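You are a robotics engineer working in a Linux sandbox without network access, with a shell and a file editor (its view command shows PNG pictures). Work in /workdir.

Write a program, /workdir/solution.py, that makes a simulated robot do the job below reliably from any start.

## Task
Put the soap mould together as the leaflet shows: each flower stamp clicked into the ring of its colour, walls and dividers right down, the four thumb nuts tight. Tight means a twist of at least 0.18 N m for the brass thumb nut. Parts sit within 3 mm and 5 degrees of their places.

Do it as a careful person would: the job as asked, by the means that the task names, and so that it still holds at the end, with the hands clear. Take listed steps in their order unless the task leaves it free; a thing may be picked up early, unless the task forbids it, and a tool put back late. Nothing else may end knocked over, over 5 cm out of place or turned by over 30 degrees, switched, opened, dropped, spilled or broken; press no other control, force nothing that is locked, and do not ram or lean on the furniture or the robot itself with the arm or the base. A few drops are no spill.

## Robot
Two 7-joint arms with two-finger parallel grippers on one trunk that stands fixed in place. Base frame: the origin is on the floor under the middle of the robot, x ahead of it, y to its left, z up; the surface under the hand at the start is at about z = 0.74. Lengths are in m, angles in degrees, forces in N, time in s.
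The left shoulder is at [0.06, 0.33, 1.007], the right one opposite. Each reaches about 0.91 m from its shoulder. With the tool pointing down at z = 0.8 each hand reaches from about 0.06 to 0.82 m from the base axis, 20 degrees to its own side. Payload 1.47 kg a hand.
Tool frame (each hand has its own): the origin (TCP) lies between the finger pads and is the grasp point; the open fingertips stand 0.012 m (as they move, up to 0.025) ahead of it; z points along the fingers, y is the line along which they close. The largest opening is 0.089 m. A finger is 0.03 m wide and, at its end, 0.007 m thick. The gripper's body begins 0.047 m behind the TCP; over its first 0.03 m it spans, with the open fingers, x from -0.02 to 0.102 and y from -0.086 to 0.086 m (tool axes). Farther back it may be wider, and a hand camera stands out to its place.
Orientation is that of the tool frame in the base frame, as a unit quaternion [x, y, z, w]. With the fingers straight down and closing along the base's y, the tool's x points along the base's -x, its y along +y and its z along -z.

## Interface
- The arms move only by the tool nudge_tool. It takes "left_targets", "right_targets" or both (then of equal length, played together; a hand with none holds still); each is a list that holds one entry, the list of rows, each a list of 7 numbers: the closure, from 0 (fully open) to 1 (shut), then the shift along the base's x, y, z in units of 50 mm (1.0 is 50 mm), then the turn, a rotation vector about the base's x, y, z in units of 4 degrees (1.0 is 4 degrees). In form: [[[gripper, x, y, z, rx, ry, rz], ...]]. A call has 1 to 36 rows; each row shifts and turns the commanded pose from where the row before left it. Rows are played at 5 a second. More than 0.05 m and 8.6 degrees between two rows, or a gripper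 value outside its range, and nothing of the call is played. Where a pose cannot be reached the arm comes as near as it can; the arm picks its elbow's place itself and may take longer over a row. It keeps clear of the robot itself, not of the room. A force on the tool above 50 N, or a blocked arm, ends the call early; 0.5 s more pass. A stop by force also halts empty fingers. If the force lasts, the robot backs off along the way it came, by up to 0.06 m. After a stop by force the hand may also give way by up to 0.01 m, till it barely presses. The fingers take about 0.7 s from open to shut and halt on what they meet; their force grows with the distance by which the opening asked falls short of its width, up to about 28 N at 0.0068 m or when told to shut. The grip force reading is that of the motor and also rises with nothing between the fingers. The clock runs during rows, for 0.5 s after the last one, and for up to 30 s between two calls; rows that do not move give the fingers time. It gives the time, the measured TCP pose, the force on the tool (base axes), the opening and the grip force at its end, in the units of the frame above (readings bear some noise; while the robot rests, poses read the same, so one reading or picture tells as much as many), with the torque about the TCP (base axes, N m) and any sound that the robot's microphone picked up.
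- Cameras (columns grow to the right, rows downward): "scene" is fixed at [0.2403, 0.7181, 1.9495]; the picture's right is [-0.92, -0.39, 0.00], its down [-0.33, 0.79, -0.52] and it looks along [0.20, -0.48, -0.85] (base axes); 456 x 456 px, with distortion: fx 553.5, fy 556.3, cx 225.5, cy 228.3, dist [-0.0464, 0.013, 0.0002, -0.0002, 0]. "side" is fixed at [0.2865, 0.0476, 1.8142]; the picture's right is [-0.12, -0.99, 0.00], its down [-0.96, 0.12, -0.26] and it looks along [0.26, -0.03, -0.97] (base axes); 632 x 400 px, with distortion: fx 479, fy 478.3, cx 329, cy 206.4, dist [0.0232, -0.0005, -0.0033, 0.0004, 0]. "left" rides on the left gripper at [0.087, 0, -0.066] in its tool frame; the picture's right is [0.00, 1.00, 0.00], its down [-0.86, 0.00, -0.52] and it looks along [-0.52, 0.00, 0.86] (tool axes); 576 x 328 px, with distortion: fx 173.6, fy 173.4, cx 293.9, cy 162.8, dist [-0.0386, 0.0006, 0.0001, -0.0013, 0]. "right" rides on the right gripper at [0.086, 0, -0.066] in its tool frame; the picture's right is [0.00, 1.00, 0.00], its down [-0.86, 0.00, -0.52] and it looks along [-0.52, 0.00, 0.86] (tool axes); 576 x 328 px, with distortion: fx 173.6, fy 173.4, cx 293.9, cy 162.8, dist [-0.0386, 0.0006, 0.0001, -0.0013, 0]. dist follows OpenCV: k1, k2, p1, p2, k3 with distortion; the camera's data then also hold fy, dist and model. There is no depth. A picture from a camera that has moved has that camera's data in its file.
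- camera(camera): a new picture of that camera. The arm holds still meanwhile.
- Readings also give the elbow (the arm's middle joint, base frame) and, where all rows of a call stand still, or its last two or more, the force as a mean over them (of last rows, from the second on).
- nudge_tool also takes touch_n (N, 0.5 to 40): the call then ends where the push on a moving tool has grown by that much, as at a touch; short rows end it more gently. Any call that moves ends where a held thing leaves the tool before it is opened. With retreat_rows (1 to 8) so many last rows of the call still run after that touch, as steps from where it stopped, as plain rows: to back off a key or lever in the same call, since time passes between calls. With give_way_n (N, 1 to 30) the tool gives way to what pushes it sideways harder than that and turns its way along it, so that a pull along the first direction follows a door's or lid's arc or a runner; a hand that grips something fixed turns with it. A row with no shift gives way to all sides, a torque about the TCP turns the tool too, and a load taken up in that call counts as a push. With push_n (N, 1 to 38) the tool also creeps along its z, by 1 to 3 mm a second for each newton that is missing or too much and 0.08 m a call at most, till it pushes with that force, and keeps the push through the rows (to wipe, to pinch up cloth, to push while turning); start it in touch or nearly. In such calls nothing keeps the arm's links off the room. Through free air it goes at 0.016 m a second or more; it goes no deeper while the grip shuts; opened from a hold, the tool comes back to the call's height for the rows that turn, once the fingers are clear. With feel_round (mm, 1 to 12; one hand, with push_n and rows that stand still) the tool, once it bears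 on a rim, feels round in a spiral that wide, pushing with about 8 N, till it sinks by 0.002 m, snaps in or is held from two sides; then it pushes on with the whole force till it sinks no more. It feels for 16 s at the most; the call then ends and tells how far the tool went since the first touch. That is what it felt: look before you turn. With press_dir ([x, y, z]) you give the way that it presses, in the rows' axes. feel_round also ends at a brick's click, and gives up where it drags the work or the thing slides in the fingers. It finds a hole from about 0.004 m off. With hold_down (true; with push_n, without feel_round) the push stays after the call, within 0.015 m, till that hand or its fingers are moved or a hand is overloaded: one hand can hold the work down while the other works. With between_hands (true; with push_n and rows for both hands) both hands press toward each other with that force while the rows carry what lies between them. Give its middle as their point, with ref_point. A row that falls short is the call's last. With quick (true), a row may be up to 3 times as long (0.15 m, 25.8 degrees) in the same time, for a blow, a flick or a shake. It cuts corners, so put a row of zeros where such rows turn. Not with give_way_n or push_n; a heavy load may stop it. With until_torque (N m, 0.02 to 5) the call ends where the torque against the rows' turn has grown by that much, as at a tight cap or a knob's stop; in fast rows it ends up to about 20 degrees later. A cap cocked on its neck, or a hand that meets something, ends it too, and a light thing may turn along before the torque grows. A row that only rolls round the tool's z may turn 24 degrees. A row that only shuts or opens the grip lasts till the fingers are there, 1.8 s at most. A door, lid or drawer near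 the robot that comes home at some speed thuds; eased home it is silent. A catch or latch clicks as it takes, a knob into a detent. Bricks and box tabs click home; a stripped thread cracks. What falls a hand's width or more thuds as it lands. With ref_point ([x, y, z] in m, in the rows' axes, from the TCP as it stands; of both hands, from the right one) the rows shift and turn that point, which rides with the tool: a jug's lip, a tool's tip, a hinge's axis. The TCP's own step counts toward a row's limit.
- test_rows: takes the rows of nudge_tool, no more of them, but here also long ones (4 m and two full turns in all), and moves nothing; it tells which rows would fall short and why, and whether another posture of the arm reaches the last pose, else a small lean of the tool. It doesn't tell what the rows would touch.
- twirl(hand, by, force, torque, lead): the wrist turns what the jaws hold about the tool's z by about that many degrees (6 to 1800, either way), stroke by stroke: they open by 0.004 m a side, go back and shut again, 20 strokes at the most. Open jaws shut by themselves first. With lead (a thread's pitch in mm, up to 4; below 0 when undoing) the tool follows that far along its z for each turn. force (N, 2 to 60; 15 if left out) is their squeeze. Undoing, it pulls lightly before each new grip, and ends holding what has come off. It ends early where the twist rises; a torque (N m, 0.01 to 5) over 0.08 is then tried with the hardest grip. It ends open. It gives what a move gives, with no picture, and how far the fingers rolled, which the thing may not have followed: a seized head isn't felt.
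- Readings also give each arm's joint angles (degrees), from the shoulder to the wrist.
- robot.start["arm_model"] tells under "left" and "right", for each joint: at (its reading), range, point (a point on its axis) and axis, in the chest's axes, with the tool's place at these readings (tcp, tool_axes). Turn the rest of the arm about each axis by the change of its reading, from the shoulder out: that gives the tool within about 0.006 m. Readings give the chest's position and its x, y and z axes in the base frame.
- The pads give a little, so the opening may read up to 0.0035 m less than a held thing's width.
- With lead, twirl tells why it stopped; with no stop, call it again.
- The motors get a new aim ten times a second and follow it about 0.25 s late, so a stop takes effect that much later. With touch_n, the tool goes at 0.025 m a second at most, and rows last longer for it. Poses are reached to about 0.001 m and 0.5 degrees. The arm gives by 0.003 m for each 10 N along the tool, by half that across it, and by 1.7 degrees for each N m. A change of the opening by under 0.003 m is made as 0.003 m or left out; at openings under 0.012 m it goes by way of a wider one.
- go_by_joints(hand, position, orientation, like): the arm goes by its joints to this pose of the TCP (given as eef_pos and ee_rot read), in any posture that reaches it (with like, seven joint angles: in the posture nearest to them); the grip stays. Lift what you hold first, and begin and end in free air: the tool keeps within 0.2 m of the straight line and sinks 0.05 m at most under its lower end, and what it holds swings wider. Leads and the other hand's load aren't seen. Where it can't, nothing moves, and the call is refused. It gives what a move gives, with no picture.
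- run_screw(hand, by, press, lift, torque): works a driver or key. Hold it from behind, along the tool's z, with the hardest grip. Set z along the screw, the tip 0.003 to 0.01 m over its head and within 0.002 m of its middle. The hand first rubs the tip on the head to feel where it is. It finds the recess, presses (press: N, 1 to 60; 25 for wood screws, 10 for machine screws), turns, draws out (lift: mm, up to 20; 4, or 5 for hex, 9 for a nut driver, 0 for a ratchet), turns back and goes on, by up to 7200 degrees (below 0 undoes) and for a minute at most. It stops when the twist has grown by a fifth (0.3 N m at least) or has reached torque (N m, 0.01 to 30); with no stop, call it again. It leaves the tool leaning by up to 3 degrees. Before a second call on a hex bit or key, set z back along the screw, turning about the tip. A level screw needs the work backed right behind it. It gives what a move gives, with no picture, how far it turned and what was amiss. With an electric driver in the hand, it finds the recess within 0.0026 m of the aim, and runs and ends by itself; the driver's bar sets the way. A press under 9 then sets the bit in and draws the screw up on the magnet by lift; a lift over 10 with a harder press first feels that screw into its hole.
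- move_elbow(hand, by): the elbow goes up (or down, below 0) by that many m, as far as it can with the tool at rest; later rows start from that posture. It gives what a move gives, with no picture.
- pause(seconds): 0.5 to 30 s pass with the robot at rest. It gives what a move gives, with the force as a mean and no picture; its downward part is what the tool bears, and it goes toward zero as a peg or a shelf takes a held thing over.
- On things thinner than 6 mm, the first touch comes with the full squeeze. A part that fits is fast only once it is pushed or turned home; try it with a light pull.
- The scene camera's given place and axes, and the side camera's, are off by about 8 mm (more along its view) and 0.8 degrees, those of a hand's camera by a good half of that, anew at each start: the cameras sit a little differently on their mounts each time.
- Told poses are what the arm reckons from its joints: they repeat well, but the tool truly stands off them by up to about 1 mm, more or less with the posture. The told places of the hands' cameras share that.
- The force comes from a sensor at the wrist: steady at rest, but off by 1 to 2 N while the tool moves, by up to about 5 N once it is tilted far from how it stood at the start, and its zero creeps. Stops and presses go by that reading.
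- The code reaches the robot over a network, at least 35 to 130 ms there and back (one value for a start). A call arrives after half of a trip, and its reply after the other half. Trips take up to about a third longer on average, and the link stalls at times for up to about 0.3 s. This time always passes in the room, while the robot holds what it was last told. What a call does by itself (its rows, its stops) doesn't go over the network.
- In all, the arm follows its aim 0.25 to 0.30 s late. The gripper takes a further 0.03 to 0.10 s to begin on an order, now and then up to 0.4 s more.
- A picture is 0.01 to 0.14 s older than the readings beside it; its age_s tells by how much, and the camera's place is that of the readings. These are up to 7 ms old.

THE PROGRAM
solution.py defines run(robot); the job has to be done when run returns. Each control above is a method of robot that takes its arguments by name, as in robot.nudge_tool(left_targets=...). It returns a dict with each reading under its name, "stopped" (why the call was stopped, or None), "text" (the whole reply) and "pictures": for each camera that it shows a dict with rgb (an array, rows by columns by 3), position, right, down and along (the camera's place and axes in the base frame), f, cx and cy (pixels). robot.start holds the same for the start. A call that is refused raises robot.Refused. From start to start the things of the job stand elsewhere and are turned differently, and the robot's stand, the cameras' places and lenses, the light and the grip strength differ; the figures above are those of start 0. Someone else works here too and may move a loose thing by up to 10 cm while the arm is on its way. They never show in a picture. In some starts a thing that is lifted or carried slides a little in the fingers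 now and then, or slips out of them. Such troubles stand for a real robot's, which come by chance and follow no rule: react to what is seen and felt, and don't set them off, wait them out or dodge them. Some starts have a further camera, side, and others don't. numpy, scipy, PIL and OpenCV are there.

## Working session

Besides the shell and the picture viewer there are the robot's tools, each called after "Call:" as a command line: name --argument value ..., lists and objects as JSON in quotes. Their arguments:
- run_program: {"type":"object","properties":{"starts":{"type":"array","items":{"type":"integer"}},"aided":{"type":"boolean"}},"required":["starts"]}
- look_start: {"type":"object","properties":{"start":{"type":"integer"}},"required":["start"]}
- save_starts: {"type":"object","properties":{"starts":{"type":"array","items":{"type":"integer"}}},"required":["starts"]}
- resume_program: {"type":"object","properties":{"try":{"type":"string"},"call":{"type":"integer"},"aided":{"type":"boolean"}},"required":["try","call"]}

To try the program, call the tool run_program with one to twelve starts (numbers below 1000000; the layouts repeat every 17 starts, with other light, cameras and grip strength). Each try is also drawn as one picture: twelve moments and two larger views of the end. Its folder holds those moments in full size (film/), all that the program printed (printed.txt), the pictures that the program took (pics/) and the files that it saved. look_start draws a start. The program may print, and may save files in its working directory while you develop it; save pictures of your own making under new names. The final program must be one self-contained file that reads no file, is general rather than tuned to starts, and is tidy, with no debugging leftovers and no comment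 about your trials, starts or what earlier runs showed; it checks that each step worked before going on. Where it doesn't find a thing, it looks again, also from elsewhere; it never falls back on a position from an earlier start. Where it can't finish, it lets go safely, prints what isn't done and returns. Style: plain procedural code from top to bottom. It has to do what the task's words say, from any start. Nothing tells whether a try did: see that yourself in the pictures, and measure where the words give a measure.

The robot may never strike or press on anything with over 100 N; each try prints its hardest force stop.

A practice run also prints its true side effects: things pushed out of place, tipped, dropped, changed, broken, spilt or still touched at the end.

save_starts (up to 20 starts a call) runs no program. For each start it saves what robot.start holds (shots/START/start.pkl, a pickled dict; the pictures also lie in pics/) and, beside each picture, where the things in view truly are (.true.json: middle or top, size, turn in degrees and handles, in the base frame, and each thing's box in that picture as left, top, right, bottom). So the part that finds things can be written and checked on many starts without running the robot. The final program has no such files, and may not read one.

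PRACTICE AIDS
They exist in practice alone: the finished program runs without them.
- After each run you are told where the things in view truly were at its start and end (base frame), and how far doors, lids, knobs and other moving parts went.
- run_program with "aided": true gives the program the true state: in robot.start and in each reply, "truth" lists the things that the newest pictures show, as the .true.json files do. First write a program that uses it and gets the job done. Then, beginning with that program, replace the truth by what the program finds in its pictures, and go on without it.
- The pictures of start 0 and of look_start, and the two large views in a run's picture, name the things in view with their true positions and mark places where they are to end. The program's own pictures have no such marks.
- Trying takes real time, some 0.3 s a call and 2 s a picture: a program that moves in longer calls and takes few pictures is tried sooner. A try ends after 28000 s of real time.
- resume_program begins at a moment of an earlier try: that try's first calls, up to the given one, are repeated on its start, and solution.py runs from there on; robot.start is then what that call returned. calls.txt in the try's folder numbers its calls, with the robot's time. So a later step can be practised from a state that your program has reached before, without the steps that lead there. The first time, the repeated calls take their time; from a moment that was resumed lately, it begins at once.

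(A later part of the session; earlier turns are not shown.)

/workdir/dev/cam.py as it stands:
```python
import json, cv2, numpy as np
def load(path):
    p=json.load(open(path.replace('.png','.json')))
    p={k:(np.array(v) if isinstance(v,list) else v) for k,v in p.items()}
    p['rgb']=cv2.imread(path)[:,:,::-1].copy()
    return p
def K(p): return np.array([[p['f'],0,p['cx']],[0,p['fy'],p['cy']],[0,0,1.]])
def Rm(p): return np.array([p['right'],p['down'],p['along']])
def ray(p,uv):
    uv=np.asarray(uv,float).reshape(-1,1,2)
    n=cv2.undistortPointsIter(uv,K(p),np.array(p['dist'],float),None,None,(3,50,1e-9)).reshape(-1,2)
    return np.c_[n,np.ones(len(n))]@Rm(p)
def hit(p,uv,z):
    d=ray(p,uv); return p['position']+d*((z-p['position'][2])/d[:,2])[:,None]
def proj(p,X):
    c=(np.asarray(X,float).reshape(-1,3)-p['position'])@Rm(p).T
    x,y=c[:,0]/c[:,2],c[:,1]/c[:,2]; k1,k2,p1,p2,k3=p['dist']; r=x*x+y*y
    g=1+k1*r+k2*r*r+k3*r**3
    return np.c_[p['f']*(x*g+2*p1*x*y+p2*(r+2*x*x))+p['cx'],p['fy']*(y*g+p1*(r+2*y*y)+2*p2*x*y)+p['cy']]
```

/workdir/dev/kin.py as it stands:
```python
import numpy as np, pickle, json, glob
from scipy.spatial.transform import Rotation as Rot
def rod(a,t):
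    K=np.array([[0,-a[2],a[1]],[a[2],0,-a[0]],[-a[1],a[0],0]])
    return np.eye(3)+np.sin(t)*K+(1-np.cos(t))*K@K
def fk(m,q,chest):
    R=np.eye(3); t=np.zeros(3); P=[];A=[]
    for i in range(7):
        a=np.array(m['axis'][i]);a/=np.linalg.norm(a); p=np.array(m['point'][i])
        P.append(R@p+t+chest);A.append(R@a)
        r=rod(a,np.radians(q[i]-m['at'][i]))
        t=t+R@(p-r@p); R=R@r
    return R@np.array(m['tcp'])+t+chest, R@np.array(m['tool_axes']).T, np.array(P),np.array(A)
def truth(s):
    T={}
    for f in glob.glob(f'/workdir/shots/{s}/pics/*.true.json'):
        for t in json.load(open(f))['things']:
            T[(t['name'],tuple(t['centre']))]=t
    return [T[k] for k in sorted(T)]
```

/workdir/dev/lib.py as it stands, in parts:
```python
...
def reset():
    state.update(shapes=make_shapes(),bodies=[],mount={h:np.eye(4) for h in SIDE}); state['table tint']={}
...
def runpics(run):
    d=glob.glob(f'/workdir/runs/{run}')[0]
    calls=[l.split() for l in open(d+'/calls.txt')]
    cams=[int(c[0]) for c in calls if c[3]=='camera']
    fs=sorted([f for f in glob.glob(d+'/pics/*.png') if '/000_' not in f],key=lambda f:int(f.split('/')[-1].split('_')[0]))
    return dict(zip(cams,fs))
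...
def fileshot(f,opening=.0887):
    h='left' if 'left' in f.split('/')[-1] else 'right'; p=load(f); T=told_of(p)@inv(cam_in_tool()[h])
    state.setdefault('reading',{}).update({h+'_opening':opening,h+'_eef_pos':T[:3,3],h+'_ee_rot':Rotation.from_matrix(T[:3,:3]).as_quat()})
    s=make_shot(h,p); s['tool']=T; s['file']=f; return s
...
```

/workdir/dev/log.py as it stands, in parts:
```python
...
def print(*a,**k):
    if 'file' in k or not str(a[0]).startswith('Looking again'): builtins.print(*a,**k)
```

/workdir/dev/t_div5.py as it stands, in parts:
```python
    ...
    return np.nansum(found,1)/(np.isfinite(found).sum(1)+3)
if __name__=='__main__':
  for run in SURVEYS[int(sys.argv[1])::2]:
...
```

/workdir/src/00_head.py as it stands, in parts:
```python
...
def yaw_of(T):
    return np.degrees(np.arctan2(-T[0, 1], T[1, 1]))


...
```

```bash
cd /workdir; cat src/50_job.py
```

```text
# ---------------------------------------------------------------- looking round

def look_from(hand, views):
    """Pictures from these views: (x, y, z, yaw), the yaw as for the left hand."""
    use(hand)
    set_opening(hand, WIDEST)
    shots = []
    for x, y, z, yaw in views:
        travel(hand, drawn_in(hand, tool_pose(x, y, z, yaw * SIDE[hand])))
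        shots.append(look(hand))
    return shots


def look_over_table(hand):
    """Pictures of this hand's half of the table; after each setback from slightly different places."""
    dx, dy = 0.03 * np.sin(np.array([2.0, 1.1]) * state["setbacks"])
    return look_from(hand, [(x + dx, (y + dy) * SIDE[hand], z, yaw) for x, y, z, yaw in TABLE_VIEWS])


def look_round_board(hand):
    x, y = state["board"]["pose"][:2, 3]
    return look_from(hand, [(x, y, z, yaw) for z, yaw in BOARD_VIEWS])


def hand_for(point):
    return "left" if point[1] > 0 else "right"


def look_round(point):
    """Near pictures of this point of the table from six sides."""
    hand, views = hand_for(point), []
    for turn in range(30, 360, 60):
        yaw = bearing(hand, tool_pose(*point[:2], 0.9, 0)) - SIDE[hand] * turn
        x, y, _ = apply(pose(*point[:2], 0, yaw), (-0.07, 0, 0))
        views.append((np.clip(x, 0.32, 0.68), y, 0.9, yaw * SIDE[hand]))
    return look_from(hand, views)


def look_at_work(hand, part):
    """This hand's picture of the part over the mould; of a long part also the other hand's, from the side."""
    if part["kind"] in ROUND:
        return [look(hand)]
    helper, side, T = OTHER[hand], -SIDE[hand], part["pose"]
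    x, y = (0, 0.17) if abs(T[0, 0]) > 0.7 else (-0.2, 0.09)
    goal = drawn_in(helper, tool_pose(T[0, 3] + x, T[1, 3] + side * y, 0.94, 270 * side, 25))
    if norm((tool(helper) - goal)[:3, 3]) > 0.02:
        set_opening(helper, WIDEST)
        travel(helper, goal)
    return [look(helper), look(hand)]


def find_board(shots):
    """Finds the board for the first time and learns the cameras' colours and mounts; gives the near pictures."""
    for hand in SIDE:
        learn_table_tint(hand, [s for s in shots if s["hand"] == hand])
    for _, x, y, yaw in candidates(shots, "board", "brown", 2):
        state["board"], near, shares = {"kind": "board", "pose": pose(x, y, TABLE + BOARD, yaw)}, [], []
        for hand in (state["busy"], OTHER[state["busy"]]):
            near += look_round_board(hand)
            shares.append(calibrate(hand, [s for s in shots + near if s["hand"] == hand]))
        if min(shares) > 0.65:
            state["bodies"] = [state["board"]]
            state["rings"] = ring_colours(near)
            return near
    raise Trouble("the board is not to be seen")


def survey():
    """Finds the board and the parts that stand upright."""
    shots = look_over_table("left") + look_over_table("right")
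    shots += find_board(shots)
    for kind, colour, count in KIT:
        find(shots, kind, colour, count)
    sort_dividers(shots)
    map_table(shots)


def measure_mould(shots, groups=()):
    """Fits the board with what is on it, and any further groups; tells how well the pictures agree with it.

    A second hand's camera is placed by what it sees of the mould, for the arms don't reckon quite alike.
    """
    board, helpers, mounts = state["board"], list({s["hand"] for s in shots} - {state["busy"]}), dict(state["mount"])
    set_mould(pose(*board["pose"][:2, 3], TABLE + BOARD, yaw_of(board["pose"])))
    fit(shots, [(mould(), board["pose"], (3, 3, 0.5, 0.01, 0.01, 1))] + list(groups), (6, 3, 2, 2), helpers)
    for shot in shots:
        shot["told"] = eye(shot) @ inv(mounts[shot["hand"]])
    state["mount"] = mounts
    shares, counts = np.array([agreement(shots, body) for body in mould()]).T
    return shares @ counts / max(counts.sum(), 40)


def find_board_again():
    """Finds the board, which may have been moved."""
    before, results = state["board"]["pose"], []
    shots = look_round_board(hand_for(before[:3, 3]))
    starts = [pose(x, y, TABLE + BOARD, yaw_of(before) + wrap(2 * (yaw - yaw_of(before))) / 2)
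              for _, x, y, yaw in candidates(shots, "board", "brown", 2)]
    for start in [before] + starts:
        set_mould(start)
        fit(shots, [(mould(), start, (10, 10, 0.01, 0.01, 0.01, 3))], (10, 7))
        results.append((measure_mould(shots), state["board"]["pose"]))
    share, best = max(results, key=lambda result: result[0])
    set_mould(best if share > 0.5 else before)
    if share <= 0.5:
        raise Trouble("the board is not to be seen")


def review(point, follow=True):
    """Looks round this point: loose parts that don't lie as thought count as lost, and lost ones are sought."""
    shots = look_round(point)
    for rack in [b for b in others(None, pose(*point[:2]), 0.2) if b["kind"] == "rack"]:
        starts = [pose(x, y) @ rack["pose"] for x, y in product((0, -0.015, 0.015, -0.03, 0.03), repeat=2)]
        if best_fit(shots, rack, starts, (10, 10, 0.01, 0.01, 0.01, 5), (8, 5, 3, 2)) < 0.5:
            rack["pose"] = starts[0]
    for part in loose():
        before = part["pose"]
        if norm(centre(part)[:2] - point[:2]) < 0.15 and (measure(shots, part) < 0.75 or upside_down(shots, part)):
            part["pose"] = before
            part.pop("longness", None)
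            state["bodies"] = [b for b in state["bodies"] if b is not part]
            state["lost"].append(part)
    found = []
    for part in sorted(state["lost"], key=lambda p: -KINDS[p["kind"]]["length"]):
        if seek(shots, part, point):
            state["lost"] = [p for p in state["lost"] if p is not part]
            state["bodies"].append(part)
            found.append(part)
    for part in found:
        if follow and norm(centre(part)[:2] - point[:2]) > 0.1:
            review(centre(part), False)


def search(part):
    """Looks for a lost part all over the table, beginning where it was last."""
    last = centre(part)[:2]
    for spot in [last] + sorted(SEARCH_SPOTS, key=lambda spot: norm(spot - last)):
        review(spot)
        if all(p is not part for p in state["lost"]):
            return
    state["setbacks"] += 3
    raise Trouble(f"a {part['kind']} is not to be found")


# ---------------------------------------------------------------- handling parts

def spans(hand, thick):
    """Whether the fingers are shut on something of this thickness."""
    return max(thick - 0.006, 0.0012) < read(hand, "opening") < thick + 0.004


def holds(hand):
    return bool(state["load"][hand]) and spans(hand, state["load"][hand]["way"]["thick"])


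def shut_on(part, way):
    set_opening(way["hand"], 0)
    if not spans(way["hand"], way["thick"]):
        raise Trouble(f"the fingers missed the {part['kind']}")
    part["way"], part["held"], state["load"][way["hand"]] = way, way["held"], part


def let_go(hand):
    state["load"][hand] = None
    set_opening(hand, read(hand, "opening") + 0.012)


def fit_load(shots, hand):
    """Fits the part in this hand, where it may have slid; gives how far off it may still be."""
    part = state["load"][hand]
    slides = [pose(x) for x in (0, -0.006, 0.006, -0.012, 0.012)] + [pose(z=0.006)]
    spread, favour = (0.5, 2, 2, 0.3, 0.3, 0.01), 0.1
    if part["kind"] not in ROUND:
        slides += [twist([0, 0, 0, 0, tilt, 0]) for tilt in (-0.09, 0.09)]
        spread, favour = (2, 0.5, 2, 0.2, 1.5, 0.5), 0.03
    starts = [tool(hand) @ slide @ part["held"] for slide in slides]
    best_fit(shots, part, starts, spread, (6, 3, 2, 2), tool(hand), favour)
    if not holds(hand) or agreement(shots, part)[0] < 0.5:
        raise Trouble(f"the {part['kind']} has slipped in the fingers")
    return spread


def hand_over(part, way):
    """Passes the part from the hand that has it by its edges to the other one, which takes it by its faces."""
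    giver, taker = way["first"]["hand"], way["hand"]
    travel(giver, tool_pose(0.55, 0.2 * SIDE[giver], 0.9, 180) @ rolled(-45 * SIDE[giver]))
    part["pose"], state["busy"] = tool(giver) @ part["held"], taker
    set_opening(taker, way["opening"])
    travel(taker, part["pose"] @ way["grip"] @ pose(z=-0.18))
    for back in (0.06, 0):
        fit_load([look(giver), look(taker)], giver)
        feel_to(taker, part["pose"] @ way["grip"] @ pose(z=-back))
    shut_on(part, way)
    let_go(giver)
    rise(giver, 0.18)
    park(giver)


def take(part, way):
    """Closes the fingers on the part, having seen on the way and at the last moment that it is there.

    It gives False, with the hand over the part, if that lies the other way round than was thought.
    """
    first = way.get("first", way)
    hand, before, shots, state["part"] = first["hand"], part["pose"], [], part
    state["tried"].append(before @ first["grip"])
    use(hand)
    set_opening(hand, first["opening"])
    travel(hand, pose(*HOVER * way_in(before @ first["grip"])) @ before @ first["grip"])
    for last in (False, True):
        shots.append(look(hand))
        overall, (share, count) = measure(shots, part, (6, 3, 2, 2)), agreement(shots[-1:], part)
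        if overall < 0.55 or share < 0.45 and count >= 10:
            raise Trouble(f"the {part['kind']} is not where it was")
        if part["pose"][:3, 0] @ before[:3, 0] < 0:
            state["tried"].pop()
            return False
        if not last or norm((part["pose"] @ first["grip"] - tool(hand))[:3, 3]) > 0.0015:
            feel_to(hand, part["pose"] @ first["grip"])
    part["origin"] = part["pose"]
    shut_on(part, first)
    if way is not first:
        hand_over(part, way)
    return True


def put_down(hand, spot):
    part = state["load"][hand]
    goal = spot @ inv(part["held"])
    fall = max(0, TABLE - apply(goal, finger_points(read(hand, "opening")))[:, 2].min())
    state["tried"].append(goal)
    travel(hand, raised(goal, fall + 0.015))
    state["tried"].pop()
    bear_down(hand, 4, goal[2, 3] - 0.01)
    let_go(hand)
    part["pose"] = pose(*(tool(hand) - goal)[:2, 3]) @ spot
    rise(hand, HOVER)


def put_back(hand):
    """Puts the held part where it was taken, or on a free spot if it had fallen."""
    part = state["load"][hand]
    spot = part["pose"] = part["origin"]
    if spot[2, 2] < 0.98 or spot[2, 3] > TABLE + RACK + 0.003:
        plan = plan_shift(part, settings(part, [part["way"]], range(0, 360, 90)))
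        if not plan:
            raise Trouble(f"there is no room for the {part['kind']}")
        spot = plan[2]
    put_down(hand, spot)


def shift_part(part, way, spot):
    hand, turned = way["hand"], quarters(part)
    if take(part, way):
        put_down(hand, spot)
        if turned or measure([look(hand)], part, (6, 3, 2, 2)) < 0.7:
            review(centre(part))


def stud_grip(hand):
    """Where this hand takes the nearer stud on its side of the board."""
    z = KINDS["board"]["grip"][1] + 0.009 * (len(open_places("bar")) < 2)
    studs = apply(state["board"]["pose"], [(x, y, z) for x, y in STUDS])
    near = studs[np.argsort(studs[:, 0])[:2]]
    return tool_pose(*near[np.argmax(near[:, 1] * SIDE[hand])], 270 * SIDE[hand])


def shift_board(goal):
    """Slides the board toward goal by two of its studs; a short way only, if just one is in reach."""
    board = state["board"]
    hands = [hand for hand in SIDE if strain(hand, stud_grip(hand)) < np.inf]
    if not hands or len(open_places("nut")) < 4:
        raise Trouble("the board is out of reach")
    use(hands[0])
    for hand in hands:
        set_opening(hand, 0.035)
        travel(hand, raised(stud_grip(hand), HOVER))
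        if measure_mould([look(hand)]) < 0.55:
            raise Trouble("the board is not where it was")
        feel_to(hand, stud_grip(hand))
    for hand in hands:
        set_opening(hand, 0)
        if not spans(hand, 0.008):
            raise Trouble("the fingers missed the board's stud")
    shift, start = (goal - board["pose"])[:2, 3], tool(hands[0])
    shift *= 1 if len(hands) == 2 else min(1, 0.04 / norm(shift))
    rows = [[1.0, *(float(v) for v in shift / 34 / 0.05), 0, 0, 0, 0]] * 34 + [[1.0] + [0] * 6] * 2
    stopped = call("nudge_tool", touch_n=25, **{f"{hand}_targets": [rows] for hand in hands})["stopped"]
    set_mould(pose(*(tool(hands[0]) - start)[:2, 3]) @ board["pose"])
    for hand in hands:
        state["aim"][hand] = tool(hand)
        let_go(hand)
        rise(hand, HOVER)
    if measure_mould([look(hand) for hand in hands]) < 0.55 or stopped:
        raise Trouble("the board did not follow the hands")


def measure_load(hand):
    """Measures the held part and the mould together."""
    part = state["load"][hand]
    part["pose"] = tool(hand) @ part["held"]
    shots = look_at_work(hand, part)
    if measure_mould(shots) < 0.4:
        raise Trouble("the board is not where it was")
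    measure_mould(shots, [([part], tool(hand), fit_load(shots, hand))])
    part["held"] = inv(tool(hand)) @ part["pose"]
    slide = np.abs(untwist(part["held"] @ inv(part["way"]["held"])))
    if slide[0] > (0.0025 if part["kind"] == "nut" else 0.008) or slide[2] > 0.008 or np.degrees(slide[4]) > 6:
        raise Trouble(f"the {part['kind']} has slid too far in the fingers")


def line_up(hand, over):
    """Brings the held part, which is near it, to the pose over in the board's frame."""
    for _ in range(3):
        measure_load(hand)
        goal = state["board"]["pose"] @ over @ inv(state["load"][hand]["held"])
        miss = untwist(inv(goal) @ tool(hand))
        settle(hand, goal)
        if norm(miss[:2]) < 0.003 and np.degrees(norm(miss[3:])) < 2:
            return


def insert(hand, place):
    """Lowers the held part into its place; where it bears on something, it tries again a little aside."""
    part = state["load"][hand]
    kind, entry = part["kind"], KINDS[part["kind"]]["entry"]
    travel(hand, state["board"]["pose"] @ place @ pose(z=entry + 0.012) @ inv(part["held"]))
    for x, y in (0, 0), (0, 0), (0.0015, 0), (-0.0015, 0), (0, 0.0015), (0, -0.0015):
        line_up(hand, place @ pose(x, y, entry + 0.006))
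        home = (state["board"]["pose"] @ place @ inv(part["held"]))[2, 3] + entry * (kind == "nut")
        bear_down(hand, 3 if kind == "nut" else 10, home - 0.005)
        if kind not in ROUND and 0.002 < tool(hand)[2, 3] - home < entry - 0.008:
            bear_down(hand, 20, home - 0.005)
        if not holds(hand):
            raise Trouble(f"the {kind} has slipped out of the fingers")
        if tool(hand)[2, 3] - home < 0.004:
            return
        rise(hand, home + entry + 0.01 - tool(hand)[2, 3])
    raise Trouble(f"the {kind} does not go into its place")


def click_in(hand, place):
    """Presses the stamp at this place home with the shut fingers."""
    top = tool_pose(*apply(state["board"]["pose"] @ place, (0, 0, STAMP + fingertip(0))), yaw_of(tool(hand)))
    rise(hand, top[2, 3] + 0.014 - tool(hand)[2, 3])
    set_opening(hand, 0)
    if norm((top - tool(hand))[:2, 3]) > 0.002:
        move(hand, route(state["aim"][hand], raised(top, 0.014), 0.01))
    for _ in range(2):
        bear_down(hand, 43, top[2, 3] - 0.004)
        if state["snapped"]:
            return
    raise Trouble("the stamp did not click")


def tighten(hand):
    state["load"][hand] = None
    for _ in range(6):
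        reply = call("twirl", hand=hand, by=1800, force=15, torque=0.25, lead=1.25)
        state["aim"][hand], state["closure"][hand] = tool(hand), float(1 - read(hand, "opening") / WIDEST)
        if reply["stopped"]:
            break
    if "torque asked" not in str(reply["stopped"]):
        raise Trouble(f"the nut did not come tight ({reply['stopped']})")


def sits_right(shots, part, place):
    part["pose"] = state["board"]["pose"] @ place
    spread = (1.5, 1.5, 2, 0.1, 0.1, 0.01) if part["kind"] in ROUND else (1.5, 1.5, 2, 0.1, 1, 0.7)
    measure_mould(shots, [([part], part["pose"], spread)])
    off = untwist(inv(state["board"]["pose"] @ place) @ part["pose"])
    return agreement(shots, part)[0] > 0.5 and np.abs(off[:3]).max() < 0.003 and np.degrees(norm(off[3:])) < 3


def check_seat(hand, part, place):
    """Looks whether the part sits in its place; from then on it counts as part of the mould."""
    part["pose"] = state["board"]["pose"] @ place
    if not sits_right(look_at_work(hand, part), part, place) and not sits_right(look_round(centre(part)), part, place):
        raise Trouble(f"the {part['kind']} does not sit right")
    part["place"] = place
    part["pose"] = pose(*part["pose"][:2, 3], (state["board"]["pose"] @ place)[2, 3], yaw_of(part["pose"]))


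def fit_part(part, way, place):
    hand = way["hand"]
    if not take(part, way):
        return
    if part["kind"] != "nut" or not over_place(part, place):
        insert(hand, place)
    if part["kind"] == "nut":
        tighten(hand)
    else:
        let_go(hand)
    if part["kind"] == "stamp" and not state["snapped"]:
        click_in(hand, place)
    rise(hand, HOVER)
    check_seat(hand, part, place)
    state.update({"part": None, "tried": [], "setbacks": 0})


# ---------------------------------------------------------------- the job

def bring_board(clear_of=()):
    """Does one thing to bring the board into reach and off these parts; tells whether anything was left to do."""
    goal, met = plan_board(clear_of)
    if met:
        here = state["board"]["pose"]
        track = [dict(state["board"], pose=here + k * (goal - here)) for k in (0.5, 1)]
        plan = plan_shift(met[0], as_it_lies(met[0]), keep_off=track)
        if not plan:
            raise Trouble(f"a {met[0]['kind']} is in the board's way")
        shift_part(*plan)
    elif np.allclose(goal, state["board"]["pose"], atol=0.005):
        return False
    else:
        shift_board(goal)
    return True


def advance(kind):
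    """Fits a part of this kind, or does one thing toward that; what has fallen on the mould comes first."""
    for part in state["lost"]:
        if part["kind"] == kind:
            return search(part)
    fallen = [p for p in loose() if centre(p)[2] > TABLE + BOARD and gap(outline(p), mould()) < 0.003]
    parts = fallen[:1] or sorted((p for p in loose() if p["kind"] == kind), key=lambda p: p["pose"][0, 3])
    plan = parts[0]["kind"] == kind and plan_step(parts)
    if plan:
        return fit_part(*plan)
    for planner, part in product((plan_rearranging, plan_making_room), parts):
        state["part"], plan = part, planner(part)
        if plan:
            return shift_part(*plan)
        if not fallen and gap(outline(part), mould()) < 0.01 and bring_board([part]):
            return
    if fallen or not bring_board(parts[:1]):
        raise Trouble(f"a {parts[0]['kind']} cannot be taken")


def do_next():
    """Does the next thing that the job needs; tells whether there was one."""
    if len(mould()) == 1 and bring_board():
        return True
    for kind in STEPS:
        if open_places(kind):
            advance(kind)
            return True
    return False


def withdraw():
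    """Puts down what the hands hold and takes them to rest."""
    for hand in sorted(SIDE, key=holds):
        state["aim"][hand], part = tool(hand), state["load"][hand]
        if holds(hand):
            with suppress(Trouble):
                put_back(hand)
        if holds(hand):
            play(hand, route(tool(hand), at_height(tool(hand), TABLE), 0.002), touch_n=4)
        if state["load"][hand]:
            part["pose"] = tool(hand) @ part["held"]
        if state["closure"][hand] == 1:
            let_go(hand)
        if tool(hand)[2, 3] < 0.93:
            with suppress(Trouble):
                rise(hand, 0.15)
        with suppress(Trouble):
            park(hand)
        set_posture(hand, rest_pose(hand))


def take_stock():
    """Finds everything at first; after a setback, the board and the part that was being handled."""
    if not state["bodies"]:
        return survey()
    find_board_again()
    if state["part"]:
        review(centre(state["part"]))


def assemble():
    for hand in SIDE:
        set_posture(hand, rest_pose(hand))
    while True:
        try:
            take_stock()
            for _ in range(60):
                if not do_next():
                    return
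            raise Trouble("the work does not get on")
        except (Trouble, ValueError) as trouble:  # pictures that show too little can leave a fit without numbers
            state["setbacks"] += 1
            if state["setbacks"] > 8:
                raise
            print(f"Looking again: {trouble}.")
        with suppress(Trouble):
            withdraw()


def unfitted():
    if not state["bodies"]:
        return "all parts"
    return ", ".join(f"{len(open_places(kind))} x {kind}" for kind in STEPS if open_places(kind))


def run(robot):
    state.update({"robot": robot, "reading": robot.start, "shapes": make_shapes(), "random": np.random.default_rng(0),
                  "bodies": [], "lost": [], "part": None, "tried": [], "busy": None, "snapped": False, "setbacks": 0,
                  "table tint": {}, "mount": dict.fromkeys(SIDE, np.eye(4)),
                  "closure": dict.fromkeys(SIDE, 0.0), "load": dict.fromkeys(SIDE)})
    state["aim"] = {hand: tool(hand) for hand in SIDE}
    try:
        assemble()
        print("The mould is assembled.")
    except (Trouble, ValueError) as trouble:
        print(f"Not finished: {trouble}. Still to be fitted: {unfitted()}.")
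    try:
        withdraw()
    except Trouble as trouble:
        print(f"The hands are not back at rest: {trouble}.")
```

View /workdir/runs/033_start246/film.png

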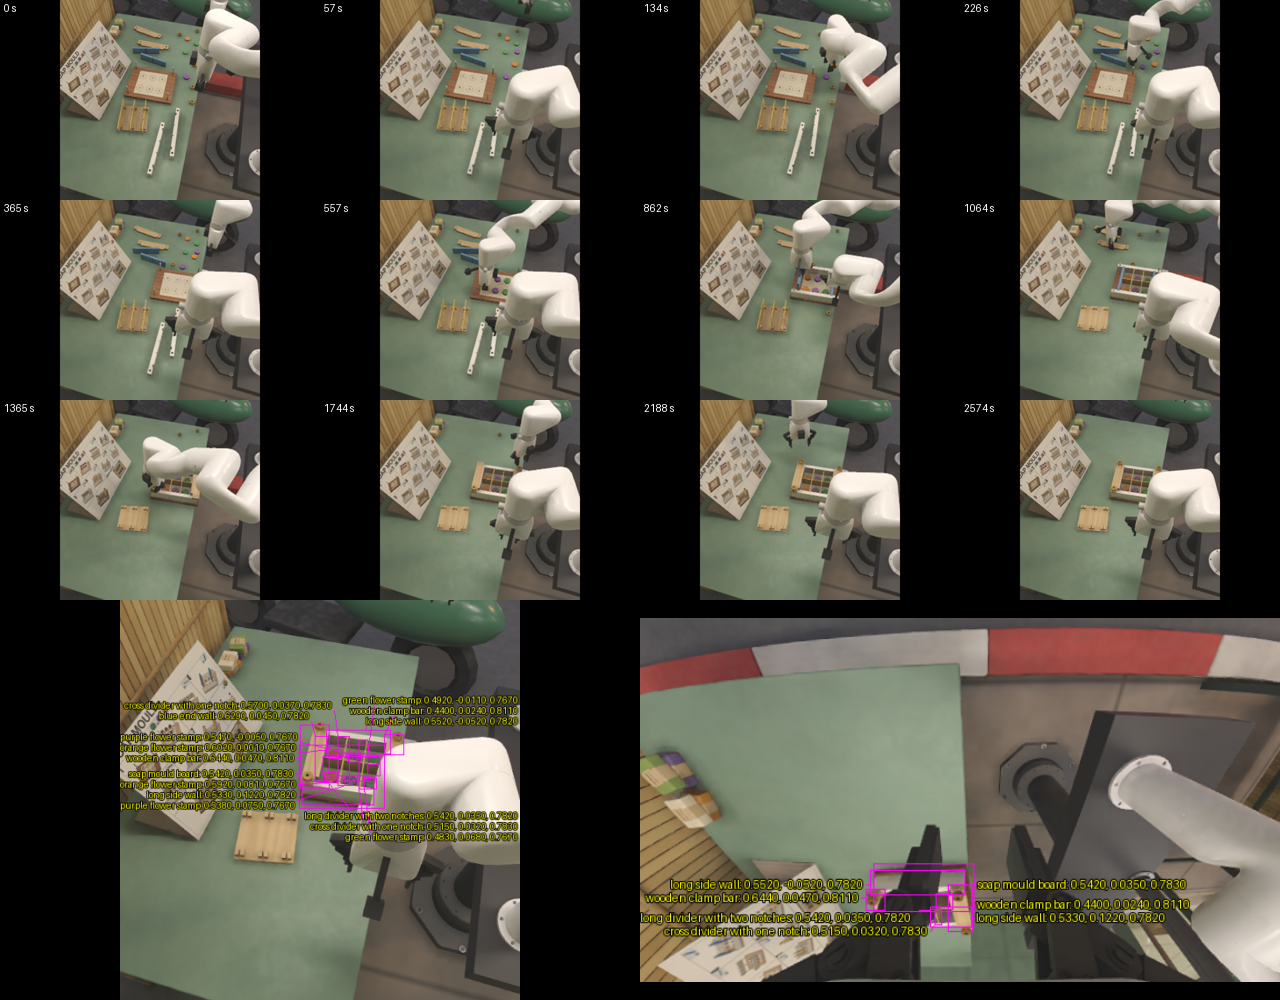

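```bash
cd /workdir; sed -n 840,1010p runs/033_start246/calls.txt | awk '{printf "%s:%s:%s  ", $1,$2,$4} END {print ""}'; ls runs/033_start246/pics | tail -70 | tr '\n' ' '; ls runs/033_start246/film
```

```text
840:1742.2:nudge_tool  841:1742.3:camera  842:1743.9:nudge_tool  843:1750.0:nudge_tool  844:1750.1:camera  845:1753.0:nudge_tool  846:1753.1:camera  847:1754.6:nudge_tool  848:1761.5:nudge_tool  849:1761.6:camera  850:1763.5:nudge_tool  851:1764.8:nudge_tool  852:1766.1:nudge_tool  853:1767.3:nudge_tool  854:1768.2:nudge_tool  855:1769.0:nudge_tool  856:1769.9:nudge_tool  857:1770.8:nudge_tool  858:1771.6:nudge_tool  859:1772.5:nudge_tool  860:1773.5:nudge_tool  861:1836.6:twirl  862:1896.8:twirl  863:1957.0:twirl  864:2017.4:twirl  865:2077.8:twirl  866:2138.9:twirl  867:2140.0:go_by_joints  868:2143.0:nudge_tool  869:2147.5:nudge_tool  870:2149.3:go_by_joints  871:2150.8:nudge_tool  872:2157.5:nudge_tool  873:2157.6:camera  874:2161.4:nudge_tool  875:2161.5:camera  876:2167.5:nudge_tool  877:2167.6:camera  878:2171.7:nudge_tool  879:2171.8:camera  880:2178.7:nudge_tool  881:2180.2:nudge_tool  882:2184.2:nudge_tool  883:2184.3:camera  884:2188.4:nudge_tool  885:2188.5:camera  886:2193.0:nudge_tool  887:2193.1:camera  888:2197.6:nudge_tool  889:2197.7:camera  890:2201.9:nudge_tool  891:2202.0:camera  892:2205.9:nudge_tool  893:2206.0:camera  894:2214.5:nudge_tool  895:2221.4:nudge_tool  896:2221.5:camera  897:2224.4:nudge_tool  898:2224.5:camera  899:2226.0:nudge_tool  900:2237.6:twirl  901:2239.2:nudge_tool  902:2239.3:camera  903:2241.1:nudge_tool  904:2247.2:nudge_tool  905:2247.3:camera  906:2251.3:nudge_tool  907:2251.4:camera  908:2255.9:nudge_tool  909:2256.0:camera  910:2260.5:nudge_tool  911:2260.6:camera  912:2264.9:nudge_tool  913:2265.0:camera  914:2268.8:nudge_tool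  915:2268.9:camera  916:2272.1:go_by_joints  917:2275.1:nudge_tool  918:2283.0:nudge_tool  919:2284.7:nudge_tool  920:2287.0:go_by_joints  921:2288.1:nudge_tool  922:2294.7:nudge_tool  923:2294.8:camera  924:2298.7:nudge_tool  925:2298.8:camera  926:2304.7:nudge_tool  927:2304.8:camera  928:2309.0:nudge_tool  929:2309.1:camera  930:2316.1:nudge_tool  931:2317.2:nudge_tool  932:2321.3:nudge_tool  933:2321.4:camera  934:2325.4:nudge_tool  935:2325.5:camera  936:2330.0:nudge_tool  937:2330.1:camera  938:2334.6:nudge_tool  939:2334.7:camera  940:2339.0:nudge_tool  941:2339.1:camera  942:2343.0:nudge_tool  943:2343.1:camera  944:2351.1:nudge_tool  945:2356.8:nudge_tool  946:2356.9:camera  947:2360.0:nudge_tool  948:2360.1:camera  949:2361.6:nudge_tool  950:2391.2:twirl  951:2392.5:go_by_joints  952:2393.8:nudge_tool  953:2396.6:nudge_tool  954:2400.9:nudge_tool  955:2402.0:go_by_joints  956:2403.1:nudge_tool  957:2409.7:nudge_tool  958:2409.8:camera  959:2413.7:nudge_tool  960:2413.8:camera  961:2419.7:nudge_tool  962:2419.8:camera  963:2423.8:nudge_tool  964:2423.9:camera  965:2431.1:nudge_tool  966:2432.7:nudge_tool  967:2436.8:nudge_tool  968:2436.9:camera  969:2441.0:nudge_tool  970:2441.1:camera  971:2445.5:nudge_tool  972:2445.6:camera  973:2450.1:nudge_tool  974:2450.2:camera  975:2454.5:nudge_tool  976:2454.6:camera  977:2458.5:nudge_tool  978:2458.6:camera  979:2466.2:nudge_tool  980:2474.0:nudge_tool  981:2475.3:nudge_tool  982:2475.4:camera  983:2478.3:nudge_tool  984:2478.4:camera  985:2479.9:nudge_tool  986:2540.6:twirl  987:2561.2:twirl  988:2562.9:nudge_tool  989:2563.0:camera  990:2564.7:go_by_joints  991:2567.8:nudge_tool  992:2573.5:nudge_tool  993:2574.4:go_by_joints  
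850_right.json 850_right.png 852_right.json 852_right.png 856_right.json 856_right.png 874_right.json 874_right.png 877_right.json 877_right.png 879_right.json 879_right.png 882_right.json 882_right.png 900_right.json 900_right.png 904_right.json 904_right.png 906_right.json 906_right.png 909_right.json 909_right.png 936_left.json 936_left.png 938_left.json 938_left.png 940_left.json 940_left.png 942_left.json 942_left.png 946_right.json 946_right.png 949_right.json 949_right.png 951_right.json 951_right.png 953_right.json 953_right.png 955_right.json 955_right.png 957_right.json 957_right.png 960_right.json 960_right.png 962_right.json 962_right.png 966_right.json 966_right.png 969_right.json 969_right.png 971_right.json 971_right.png 973_right.json 973_right.png 975_right.json 975_right.png 977_right.json 977_right.png 979_right.json 979_right.png 987_left.json 987_left.png 989_left.json 989_left.png 992_left.json 992_left.png 994_left.json 994_left.png 998_right.json 998_right.png 00_0s.png
01_57s.png
02_134s.png
03_226s.png
04_365s.png
05_557s.png
06_862s.png
07_1064s.png
08_1365s.png
09_1744s.png
10_2188s.png
11_2574s.png
```

```bash
cd /workdir/dev; cat lib.py | head -120; python3 - <<'E'
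from lib import *
p=runpics('033_start246')
print([(k,v.split('/')[-1]) for k,v in sorted(p.items()) if k>835])
E
```

```text
import glob,pickle,time,sys
src=''.join(open(f).read() for f in sorted(glob.glob('/workdir/src/*.py')))
exec(compile(src,'all_src','exec'))
from kin import truth
np.set_printoptions(precision=2,suppress=True,linewidth=170)
def reset():
    state.update(shapes=make_shapes(),bodies=[],mount={h:np.eye(4) for h in SIDE}); state['table tint']={}
def mm(T): return untwist(T)*([1000]*3+[57.296]*3)
def draw(s,bodies,sc=3,flip=True):
    im=cv2.resize(s['image'][:,:,::-1].clip(0,255).astype(np.uint8),None,fx=sc,fy=sc,interpolation=cv2.INTER_CUBIC)
    for b in bodies:
        E,uv,n=visible_edges(s,b)
        if not len(uv): continue
        off,g=seek_edges(s,E,uv,n,2)
        for p,o,gg in zip(uv,off,g):
            cv2.circle(im,tuple(np.rint(((p+.5)*sc-.5)*16).astype(int)),14,(255,0,0) if gg<=5 else (0,255,0) if abs(o)<.8 else (0,0,255),-1,cv2.LINE_AA,4)
    return im[::-1,::-1].copy() if flip else im
def tposes(T):
    out=[]
    for t in T:
        x,y,z=t['centre']; a=t['yaw']; n=t['name']
        k='board' if 'board' in n else 'side wall' if 'side' in n else 'end wall' if 'end' in n else 'bar' if 'bar' in n else 'long divider' if 'long div' in n else 'cross divider' if 'cross' in n else 'stamp'
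        P=pose(x,y,.76 if k=='board' else t['foot_top_z'][0],a)
        if k=='bar': P=P@pose(yaw=90)
        out.append((k,n,P))
    return out
from cam import load
def survey_shots(s):
    f=glob.glob(f'/workdir/runs/008_start{s}/survey.pkl')
    if f: return [make_shot(h,p) for h,p in pickle.load(open(f[0],'rb'))[0]]
    fs=[f for f in sorted(glob.glob(f'/workdir/runs/017_start{s}/pics/*.png')) if '/000_' not in f][:10]
    return [make_shot('left' if 'left' in f else 'right',load(f)) for f in fs]
STARTS=list(range(17,28))+[30,31,32,33]
def calibrated(s):
    reset(); shots=survey_shots(s)
    for h in SIDE: learn_table_tint(h,[q for q in shots if q['hand']==h])
    c=candidates(shots,'board','brown',1); b=dict(kind='board',pose=pose(c[0][1],c[0][2],.76,c[0][3])); state['bodies']=[b]; state['board']=b
    fit(shots,[([b],(20,20,.01,.01,.01,5))],(10,10,7,5,3,2,2),['left','right'])
    return shots
def runpics(run):
    d=glob.glob(f'/workdir/runs/{run}')[0]
    calls=[l.split() for l in open(d+'/calls.txt')]
    cams=[int(c[0]) for c in calls if c[3]=='camera']
    fs=sorted([f for f in glob.glob(d+'/pics/*.png') if '/000_' not in f],key=lambda f:int(f.split('/')[-1].split('_')[0]))
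    return dict(zip(cams,fs))
def runshot(run,n):
    f=runpics(run)[n]; return make_shot('left' if 'left' in f.split('/')[-1] else 'right',load(f))
def runstate(run,n):
    state.clear(); state.update(pickle.load(open(glob.glob(f'/workdir/runs/{run}')[0]+f'/state{n}.pkl','rb'))); state['shapes']=make_shapes()
def masked(s,bodies,sc=2):
    im=draw(s,bodies,sc,False); m=cv2.resize((~s['clear']).astype(np.uint8),None,fx=sc,fy=sc,interpolation=0)>0; im[m]=im[m]*.7+np.array([60,0,60]); return im[::-1,::-1].copy()
def unpack(f):
    d=pickle.load(open(f,'rb')); state.clear(); state.update(d['state']); state['shapes']=make_shapes(); state.setdefault('tried',[]); shots=[]
    for h,p,o,T in d['pics']:
        state['reading']={h+'_opening':o,h+'_eef_pos':T[:3,3],h+'_ee_rot':Rotation.from_matrix(T[:3,:3]).as_quat()}
        shots.append(make_shot(h,dict(p,rgb=cv2.imdecode(p['rgb'],1))))
    state['reading']=d['reading']; return d,shots
def plan_view(extra=(),f='/workdir/dev/v.png'):
    im=np.uint8((state['table']>0)[...,None]*np.array([90,120,90])); im=cv2.resize(im,None,fx=1,fy=1)
    for b in state['bodies']:
        cv2.polylines(im,[cv2.convexHull(np.rint((outline(b)[:,:2]-MAP_CORNER)/CELL).astype(np.int32))],True,(255,255,255),1)
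    for p in extra: cv2.circle(im,tuple(np.rint((np.array(p[:2])-MAP_CORNER)/CELL).astype(int)),2,(0,0,255),-1)
    cv2.imwrite(f,im.transpose(1,0,2)[::-1,::-1])
def fix_table():
    if 'table' in state and state['table'].dtype==bool: state['table']=CELL*distance_transform_edt(state['table'])
_rs,_up=runstate,unpack
def runstate(*a): _rs(*a); fix_table()
def unpack(f): r=_up(f); fix_table(); return r
def told_of(p):
    T=np.eye(4); T[:3,:3]=Rotation.from_matrix(np.array([p[k] for k in('right','down','along')]).T).as_matrix(); T[:3,3]=p['position']; return T
@cache
def cam_in_tool():
    C={}
    for f in glob.glob('/workdir/runs/029_start197/[lrt][or][aou]*.pkl'):
        for h,p,o,T in pickle.load(open(f,'rb'))['pics']: C.setdefault(h,[]).append(untwist(inv(T)@told_of(p)))
    return {h:twist(np.median(v,0)) for h,v in C.items()}
def fileshot(f,opening=.0887):
    h='left' if 'left' in f.split('/')[-1] else 'right'; p=load(f); T=told_of(p)@inv(cam_in_tool()[h])
    state.setdefault('reading',{}).update({h+'_opening':opening,h+'_eef_pos':T[:3,3],h+'_ee_rot':Rotation.from_matrix(T[:3,:3]).as_quat()})
    s=make_shot(h,p); s['tool']=T; s['file']=f; return s
def replay_survey(run):
    state.clear(); reset(); state.update(lost=[],tried=[],setbacks=0,random=np.random.default_rng(0),part=None); fs=list(runpics(run).values()); got=[]
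    def lf(h,views):
        state['busy']=h; r=[fileshot(fs.pop(0)) for _ in views]; got.extend(r); return r
    survey.__globals__['look_from']=lf; survey(); return got
def cached_survey(run):
    state.clear(); state.update(pickle.load(open('/tmp/sv_%s.pkl'%run,'rb'))); state['shapes']=make_shapes()
    return [fileshot(f) for f in list(runpics(run).values())[:18]]
SURVEYS=[f[8:-4] for f in sorted(glob.glob('/tmp/sv_*.pkl'),key=lambda f:int(f.split('start')[1][:-4])%17)]
[(841, '900_right.png'), (844, '904_right.png'), (846, '906_right.png'), (849, '909_right.png'), (873, '936_left.png'), (875, '938_left.png'), (877, '940_left.png'), (879, '942_left.png'), (883, '946_right.png'), (885, '949_right.png'), (887, '951_right.png'), (889, '953_right.png'), (891, '955_right.png'), (893, '957_right.png'), (896, '960_right.png'), (898, '962_right.png'), (902, '966_right.png'), (905, '969_right.png'), (907, '971_right.png'), (909, '973_right.png'), (911, '975_right.png'), (913, '977_right.png'), (915, '979_right.png'), (923, '987_left.png'), (925, '989_left.png'), (927, '992_left.png'), (929, '994_left.png'), (933, '998_right.png'), (935, '1000_right.png'), (937, '1002_right.png'), (939, '1004_right.png'), (941, '1006_right.png'), (943, '1008_right.png'), (946, '1011_right.png'), (948, '1013_right.png'), (958, '1023_left.png'), (960, '1025_left.png'), (962, '1027_left.png'), (964, '1029_left.png'), (968, '1034_right.png'), (970, '1036_right.png'), (972, '1038_right.png'), (974, '1040_right.png'), (976, '1042_right.png'), (978, '1044_right.png'), (982, '1048_right.png'), (984, '1050_right.png'), (989, '1056_right.png')]
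```

```bash
cd /workdir; cat src/00_head.py; grep -n "over_place" -A14 src/35_plan.py | head -80
```

```text
"""Assembles the soap mould: stamps, side walls, end walls, dividers, clamp bars, thumb nuts.

Things are found by their colour in the hands' pictures and then measured by fitting their edges.
Poses are 4 x 4 matrices in the base frame; lengths are in m and angles in degrees.
"""
from contextlib import suppress
from functools import cache
from itertools import islice, product

import cv2
import numpy as np
from numpy.linalg import inv, norm
from scipy.ndimage import distance_transform_edt, map_coordinates, maximum_filter1d
from scipy.optimize import linear_sum_assignment
from scipy.spatial import cKDTree
from scipy.spatial.transform import Rotation

TABLE = 0.74
SHOULDER = {"left": np.array([0.06, 0.33, 1.007]), "right": np.array([0.06, -0.33, 1.007])}
SIDE = {"left": 1, "right": -1}
OTHER = {"left": "right", "right": "left"}
WIDEST = 0.089
REACH, EASY_REACH = 0.645, 0.64  # from the shoulder to the wrist's middle: at the most, and for work
CLEAR_Z = 0.845  # above this, nothing on the table is in the way
TURN_X = 0.58  # up to here the hands can turn without nearing the leaflet
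HOVER = 0.05  # from this far above a part the hand looks at it before going down

# Where the hands look from: at the table (x, y, z, yaw), over the board (z, yaw), and for lost parts (x, y).
TABLE_VIEWS = [(0.54, 0.42, 1.02, 270), (0.56, 0.13, 1.02, 270), (0.6, 0.12, 1.0, 180), (0.66, 0.38, 1.0, 180),
               (0.5, 0.36, 1.0, 150)]
BOARD_VIEWS = [(0.9, 90), (0.93, 20), (0.93, 170), (0.9, 250)]
SEARCH_SPOTS = [(x, y) for x in (0.42, 0.68) for y in (-0.5, -0.25, 0, 0.25, 0.5)]

# The kit: heights, and places in the frame of the board's top.
BOARD, WALL, BAR, STAMP, NUT, COLLAR, STUD, RACK = 0.02, 0.045, 0.012, 0.0112, 0.016, 0.006, 0.066, 0.008
STUD_X, STUD_Y = 0.108, 0.0875
STUDS = [(x, y) for x in (-STUD_X, STUD_X) for y in (-STUD_Y, STUD_Y)]
RINGS = [(x, y) for x in (-0.055, 0, 0.055) for y in (-0.04, 0.04)]
NOTCHES = {"long divider": ((-0.0275, 0.0275), 1), "cross divider": ((0,), -1)}  # places; open upward (1) or downward

# Colours as red and blue against green (logarithms), less the table's.
TINTS = {"table": (0, 0), "white": (0.15, 0.07), "yellow": (0.3, -0.4), "brown": (0.41, -0.13), "pale": (0.26, -0.1),
         "blue": (-0.08, 0.27), "orange": (0.48, -0.5), "purple": (0.41, 0.52), "green": (-0.24, -0.29)}
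CELL, VOXEL, MAP_CORNER = 0.002, 0.004, (0.15, -0.8)

# For each kind: its length and width on the table's map, the heights at which its colour shows,
# where the tool takes it (off its middle, above its foot), and from how far above its place it is guided.
KINDS = {kind: dict(zip(("length", "width", "heights", "grip", "entry"), row)) for kind, row in {
    "board": (0.26, 0.21, [0.76], (0, 0.075), 0),
    "stamp": (0.034, 0.034, [0.743, 0.75], (0, 0.0265), 0.008),
    "side wall": (0.244, 0.016, [0.747, 0.783], (0, 0.047), STUD),
    "end wall": (0.166, 0.012, [0.745, 0.783], (0, 0.047), WALL),
    "long divider": (0.171, 0.005, [0.762, 0.79], (0, 0.05), WALL),
    "cross divider": (0.166, 0.005, [0.762, 0.79], (-0.027, 0.05), WALL),
    "bar": (0.205, 0.04, [0.75], (0, 0.026), STUD - WALL),
    "nut": (0.025, 0.025, [0.746, 0.754], (0, 0.029), STUD - WALL - BAR)}.items()}
ROUND, ONE_WAY, DIVIDERS = ("stamp", "nut"), ("side wall", "end wall", "bar"), ("long divider", "cross divider")
KIT = [("side wall", "white", 2), ("end wall", "blue", 2), ("bar", "pale", 2), ("cross divider", "yellow", 3),
       ("stamp", "orange", 2), ("stamp", "purple", 2), ("stamp", "green", 2), ("nut", "yellow orange", 4)]
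STEPS = ("stamp", "side wall", "end wall", "long divider", "cross divider", "bar", "nut")

# What is known of the room and the hands; run() fills it. A body is a dict with its kind, colour and pose;
# a part also has its pose in the tool's frame (held) once it is taken, and its place on the board once it is fitted.
# A divider's longness tells how much more it looks like the long one than like a cross one.
state = {}


class Trouble(Exception):
    """A step did not work."""


# ---------------------------------------------------------------- poses

def pose(x=0.0, y=0.0, z=0.0, yaw=0.0):
    c, s = np.cos(np.radians(yaw)), np.sin(np.radians(yaw))
    return np.array([[c, -s, 0, x], [s, c, 0, y], [0, 0, 1, z], [0, 0, 0, 1.0]])


def twist(v):
    """The pose of a shift and a rotation vector (radians)."""
    T = np.eye(4)
    T[:3, :3] = Rotation.from_rotvec(v[3:]).as_matrix()
    T[:3, 3] = v[:3]
    return T


def untwist(T):
    return np.r_[T[:3, 3], Rotation.from_matrix(T[:3, :3]).as_rotvec()]


def apply(T, points):
    return np.asarray(points) @ T[:3, :3].T + T[:3, 3]


def wrap(angle):
    return (angle + 180) % 360 - 180


def yaw_of(T):
    return np.degrees(np.arctan2(-T[0, 1], T[1, 1]))


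def rolled(angle):
    return twist([0, 0, 0, np.radians(angle), 0, 0])


def attitude(T):
    """A part's heading, pitch and roll."""
    return Rotation.from_matrix(T[:3, :3]).as_euler("ZYX", degrees=True)


def about(point, T):
    """The motion T, made about this point."""
    return pose(*point) @ T @ inv(pose(*point))


def raised(T, by):
    return pose(z=by) @ T


def at_height(T, z):
    return raised(T, z - T[2, 3])


def tool_pose(x, y, z, yaw, lean=0.0):
    """The tool pointing down with its camera looking along yaw; lean tips the fingers that way."""
    return pose(x, y, z, yaw) @ twist([0, 0, 0, 0, np.pi - np.radians(lean), 0])


168:def over_place(part, place):
169-    return not quarters(part) and norm((state["board"]["pose"] @ place - part["pose"])[:2, 3]) < 0.004
170-
171-
172-def own_places(part):
173-    """The open places that this part may go to; if it is over one of them already, that one."""
174-    places = open_places(part["kind"], part["colour"])
175:    return [place for place in places if over_place(part, place)] or places
176-
177-
178-def can_be_fitted(part):
179-    ways = grasps(part, False)
180-    return any(plan_fitting(part, place, ways)[0] < np.inf for place in own_places(part))
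181-
182-
183-def plan_step(parts):
184-    """Shares the open places out among the parts; gives the best part that can be fitted now, with its plan."""
185-    places, plans = open_places(parts[0]["kind"]), {}
186-    for i, part in enumerate(parts):
187-        ways, own = grasps(part, False), own_places(part)
188-        if part["kind"] in DIVIDERS and not ways:
189-            ways = handovers(part)
```

```bash
cd /workdir/dev; cat > t_nutpics.py <<'E'
from lib import *
def crop(f,P,half=.035,size=300):
    p=load(f); d=np.array(P)-p['position']; z=d@p['along']; u=p['cx']+p['f']*(d@p['right'])/z; v=p['cy']+p['f']*(d@p['down'])/z
    r=p['f']*half/z
    up=np.array([0,0,.01]); d2=d+up; z2=d2@p['along']; u2=p['cx']+p['f']*(d2@p['right'])/z2; v2=p['cy']+p['f']*(d2@p['down'])/z2
    a=np.degrees(np.arctan2(u2-u,-(v2-v)))
    M=cv2.getRotationMatrix2D((float(u),float(v)),a,size/2/r); M[:,2]+=np.array([size/2-u,size/2-v])
    return cv2.warpAffine(np.ascontiguousarray(p['rgb'][:,:,::-1]),M,(size,size),flags=cv2.INTER_CUBIC)
def sheet(run,calls,P,cols=6,size=260):
    ps=runpics(run); ims=[]
    for c in calls:
        im=crop(ps[c],P,size=size); cv2.putText(im,str(c),(5,20),0,.6,(0,255,255),2); ims.append(im)
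    while len(ims)%cols: ims.append(ims[0]*0)
    return np.vstack([np.hstack(ims[i:i+cols]) for i in range(0,len(ims),cols)])
if __name__=='__main__':
    reset()
    ps=runpics('033_start246')
    for c in (844,846,849,896,898,902,946,948,982,984,989):
        s=fileshot(ps[c]); print(c,s['tool'][:3,3]*1000,yaw_of(s['tool']))
    P=fileshot(ps[989])['tool'][:3,3].copy(); P[2]=.825
    cv2.imwrite('v.png',sheet('033_start246',[849,883,887,891,896,898,902,905,909,913,933,937,941,946,948,968,970,972,974,976,978,982,984,989],P))
E
python3 t_nutpics.py
```

```text
844 [ 623.84 -394.91  818.89] -90.35576404723413
846 [ 624.43 -395.04  769.49] -89.86135159604123
849 [656.11 -44.14 867.72] -84.6207500556898
896 [648.91 -63.01 896.18] -166.08664730570715
898 [646.04 -51.86 846.78] -166.45799416299363
902 [648.   -64.23 896.15] -169.44148496329453
946 [649.92 -51.5  898.75] -126.7937788825708
948 [649.83 -53.14 847.85] -126.74990785656706
982 [659.38 -39.59 899.59] 114.85196652781052
984 [659.22 -39.67 849.74] 114.81050927912027
989 [658.81 -40.02 897.25] -138.0292323876705
```

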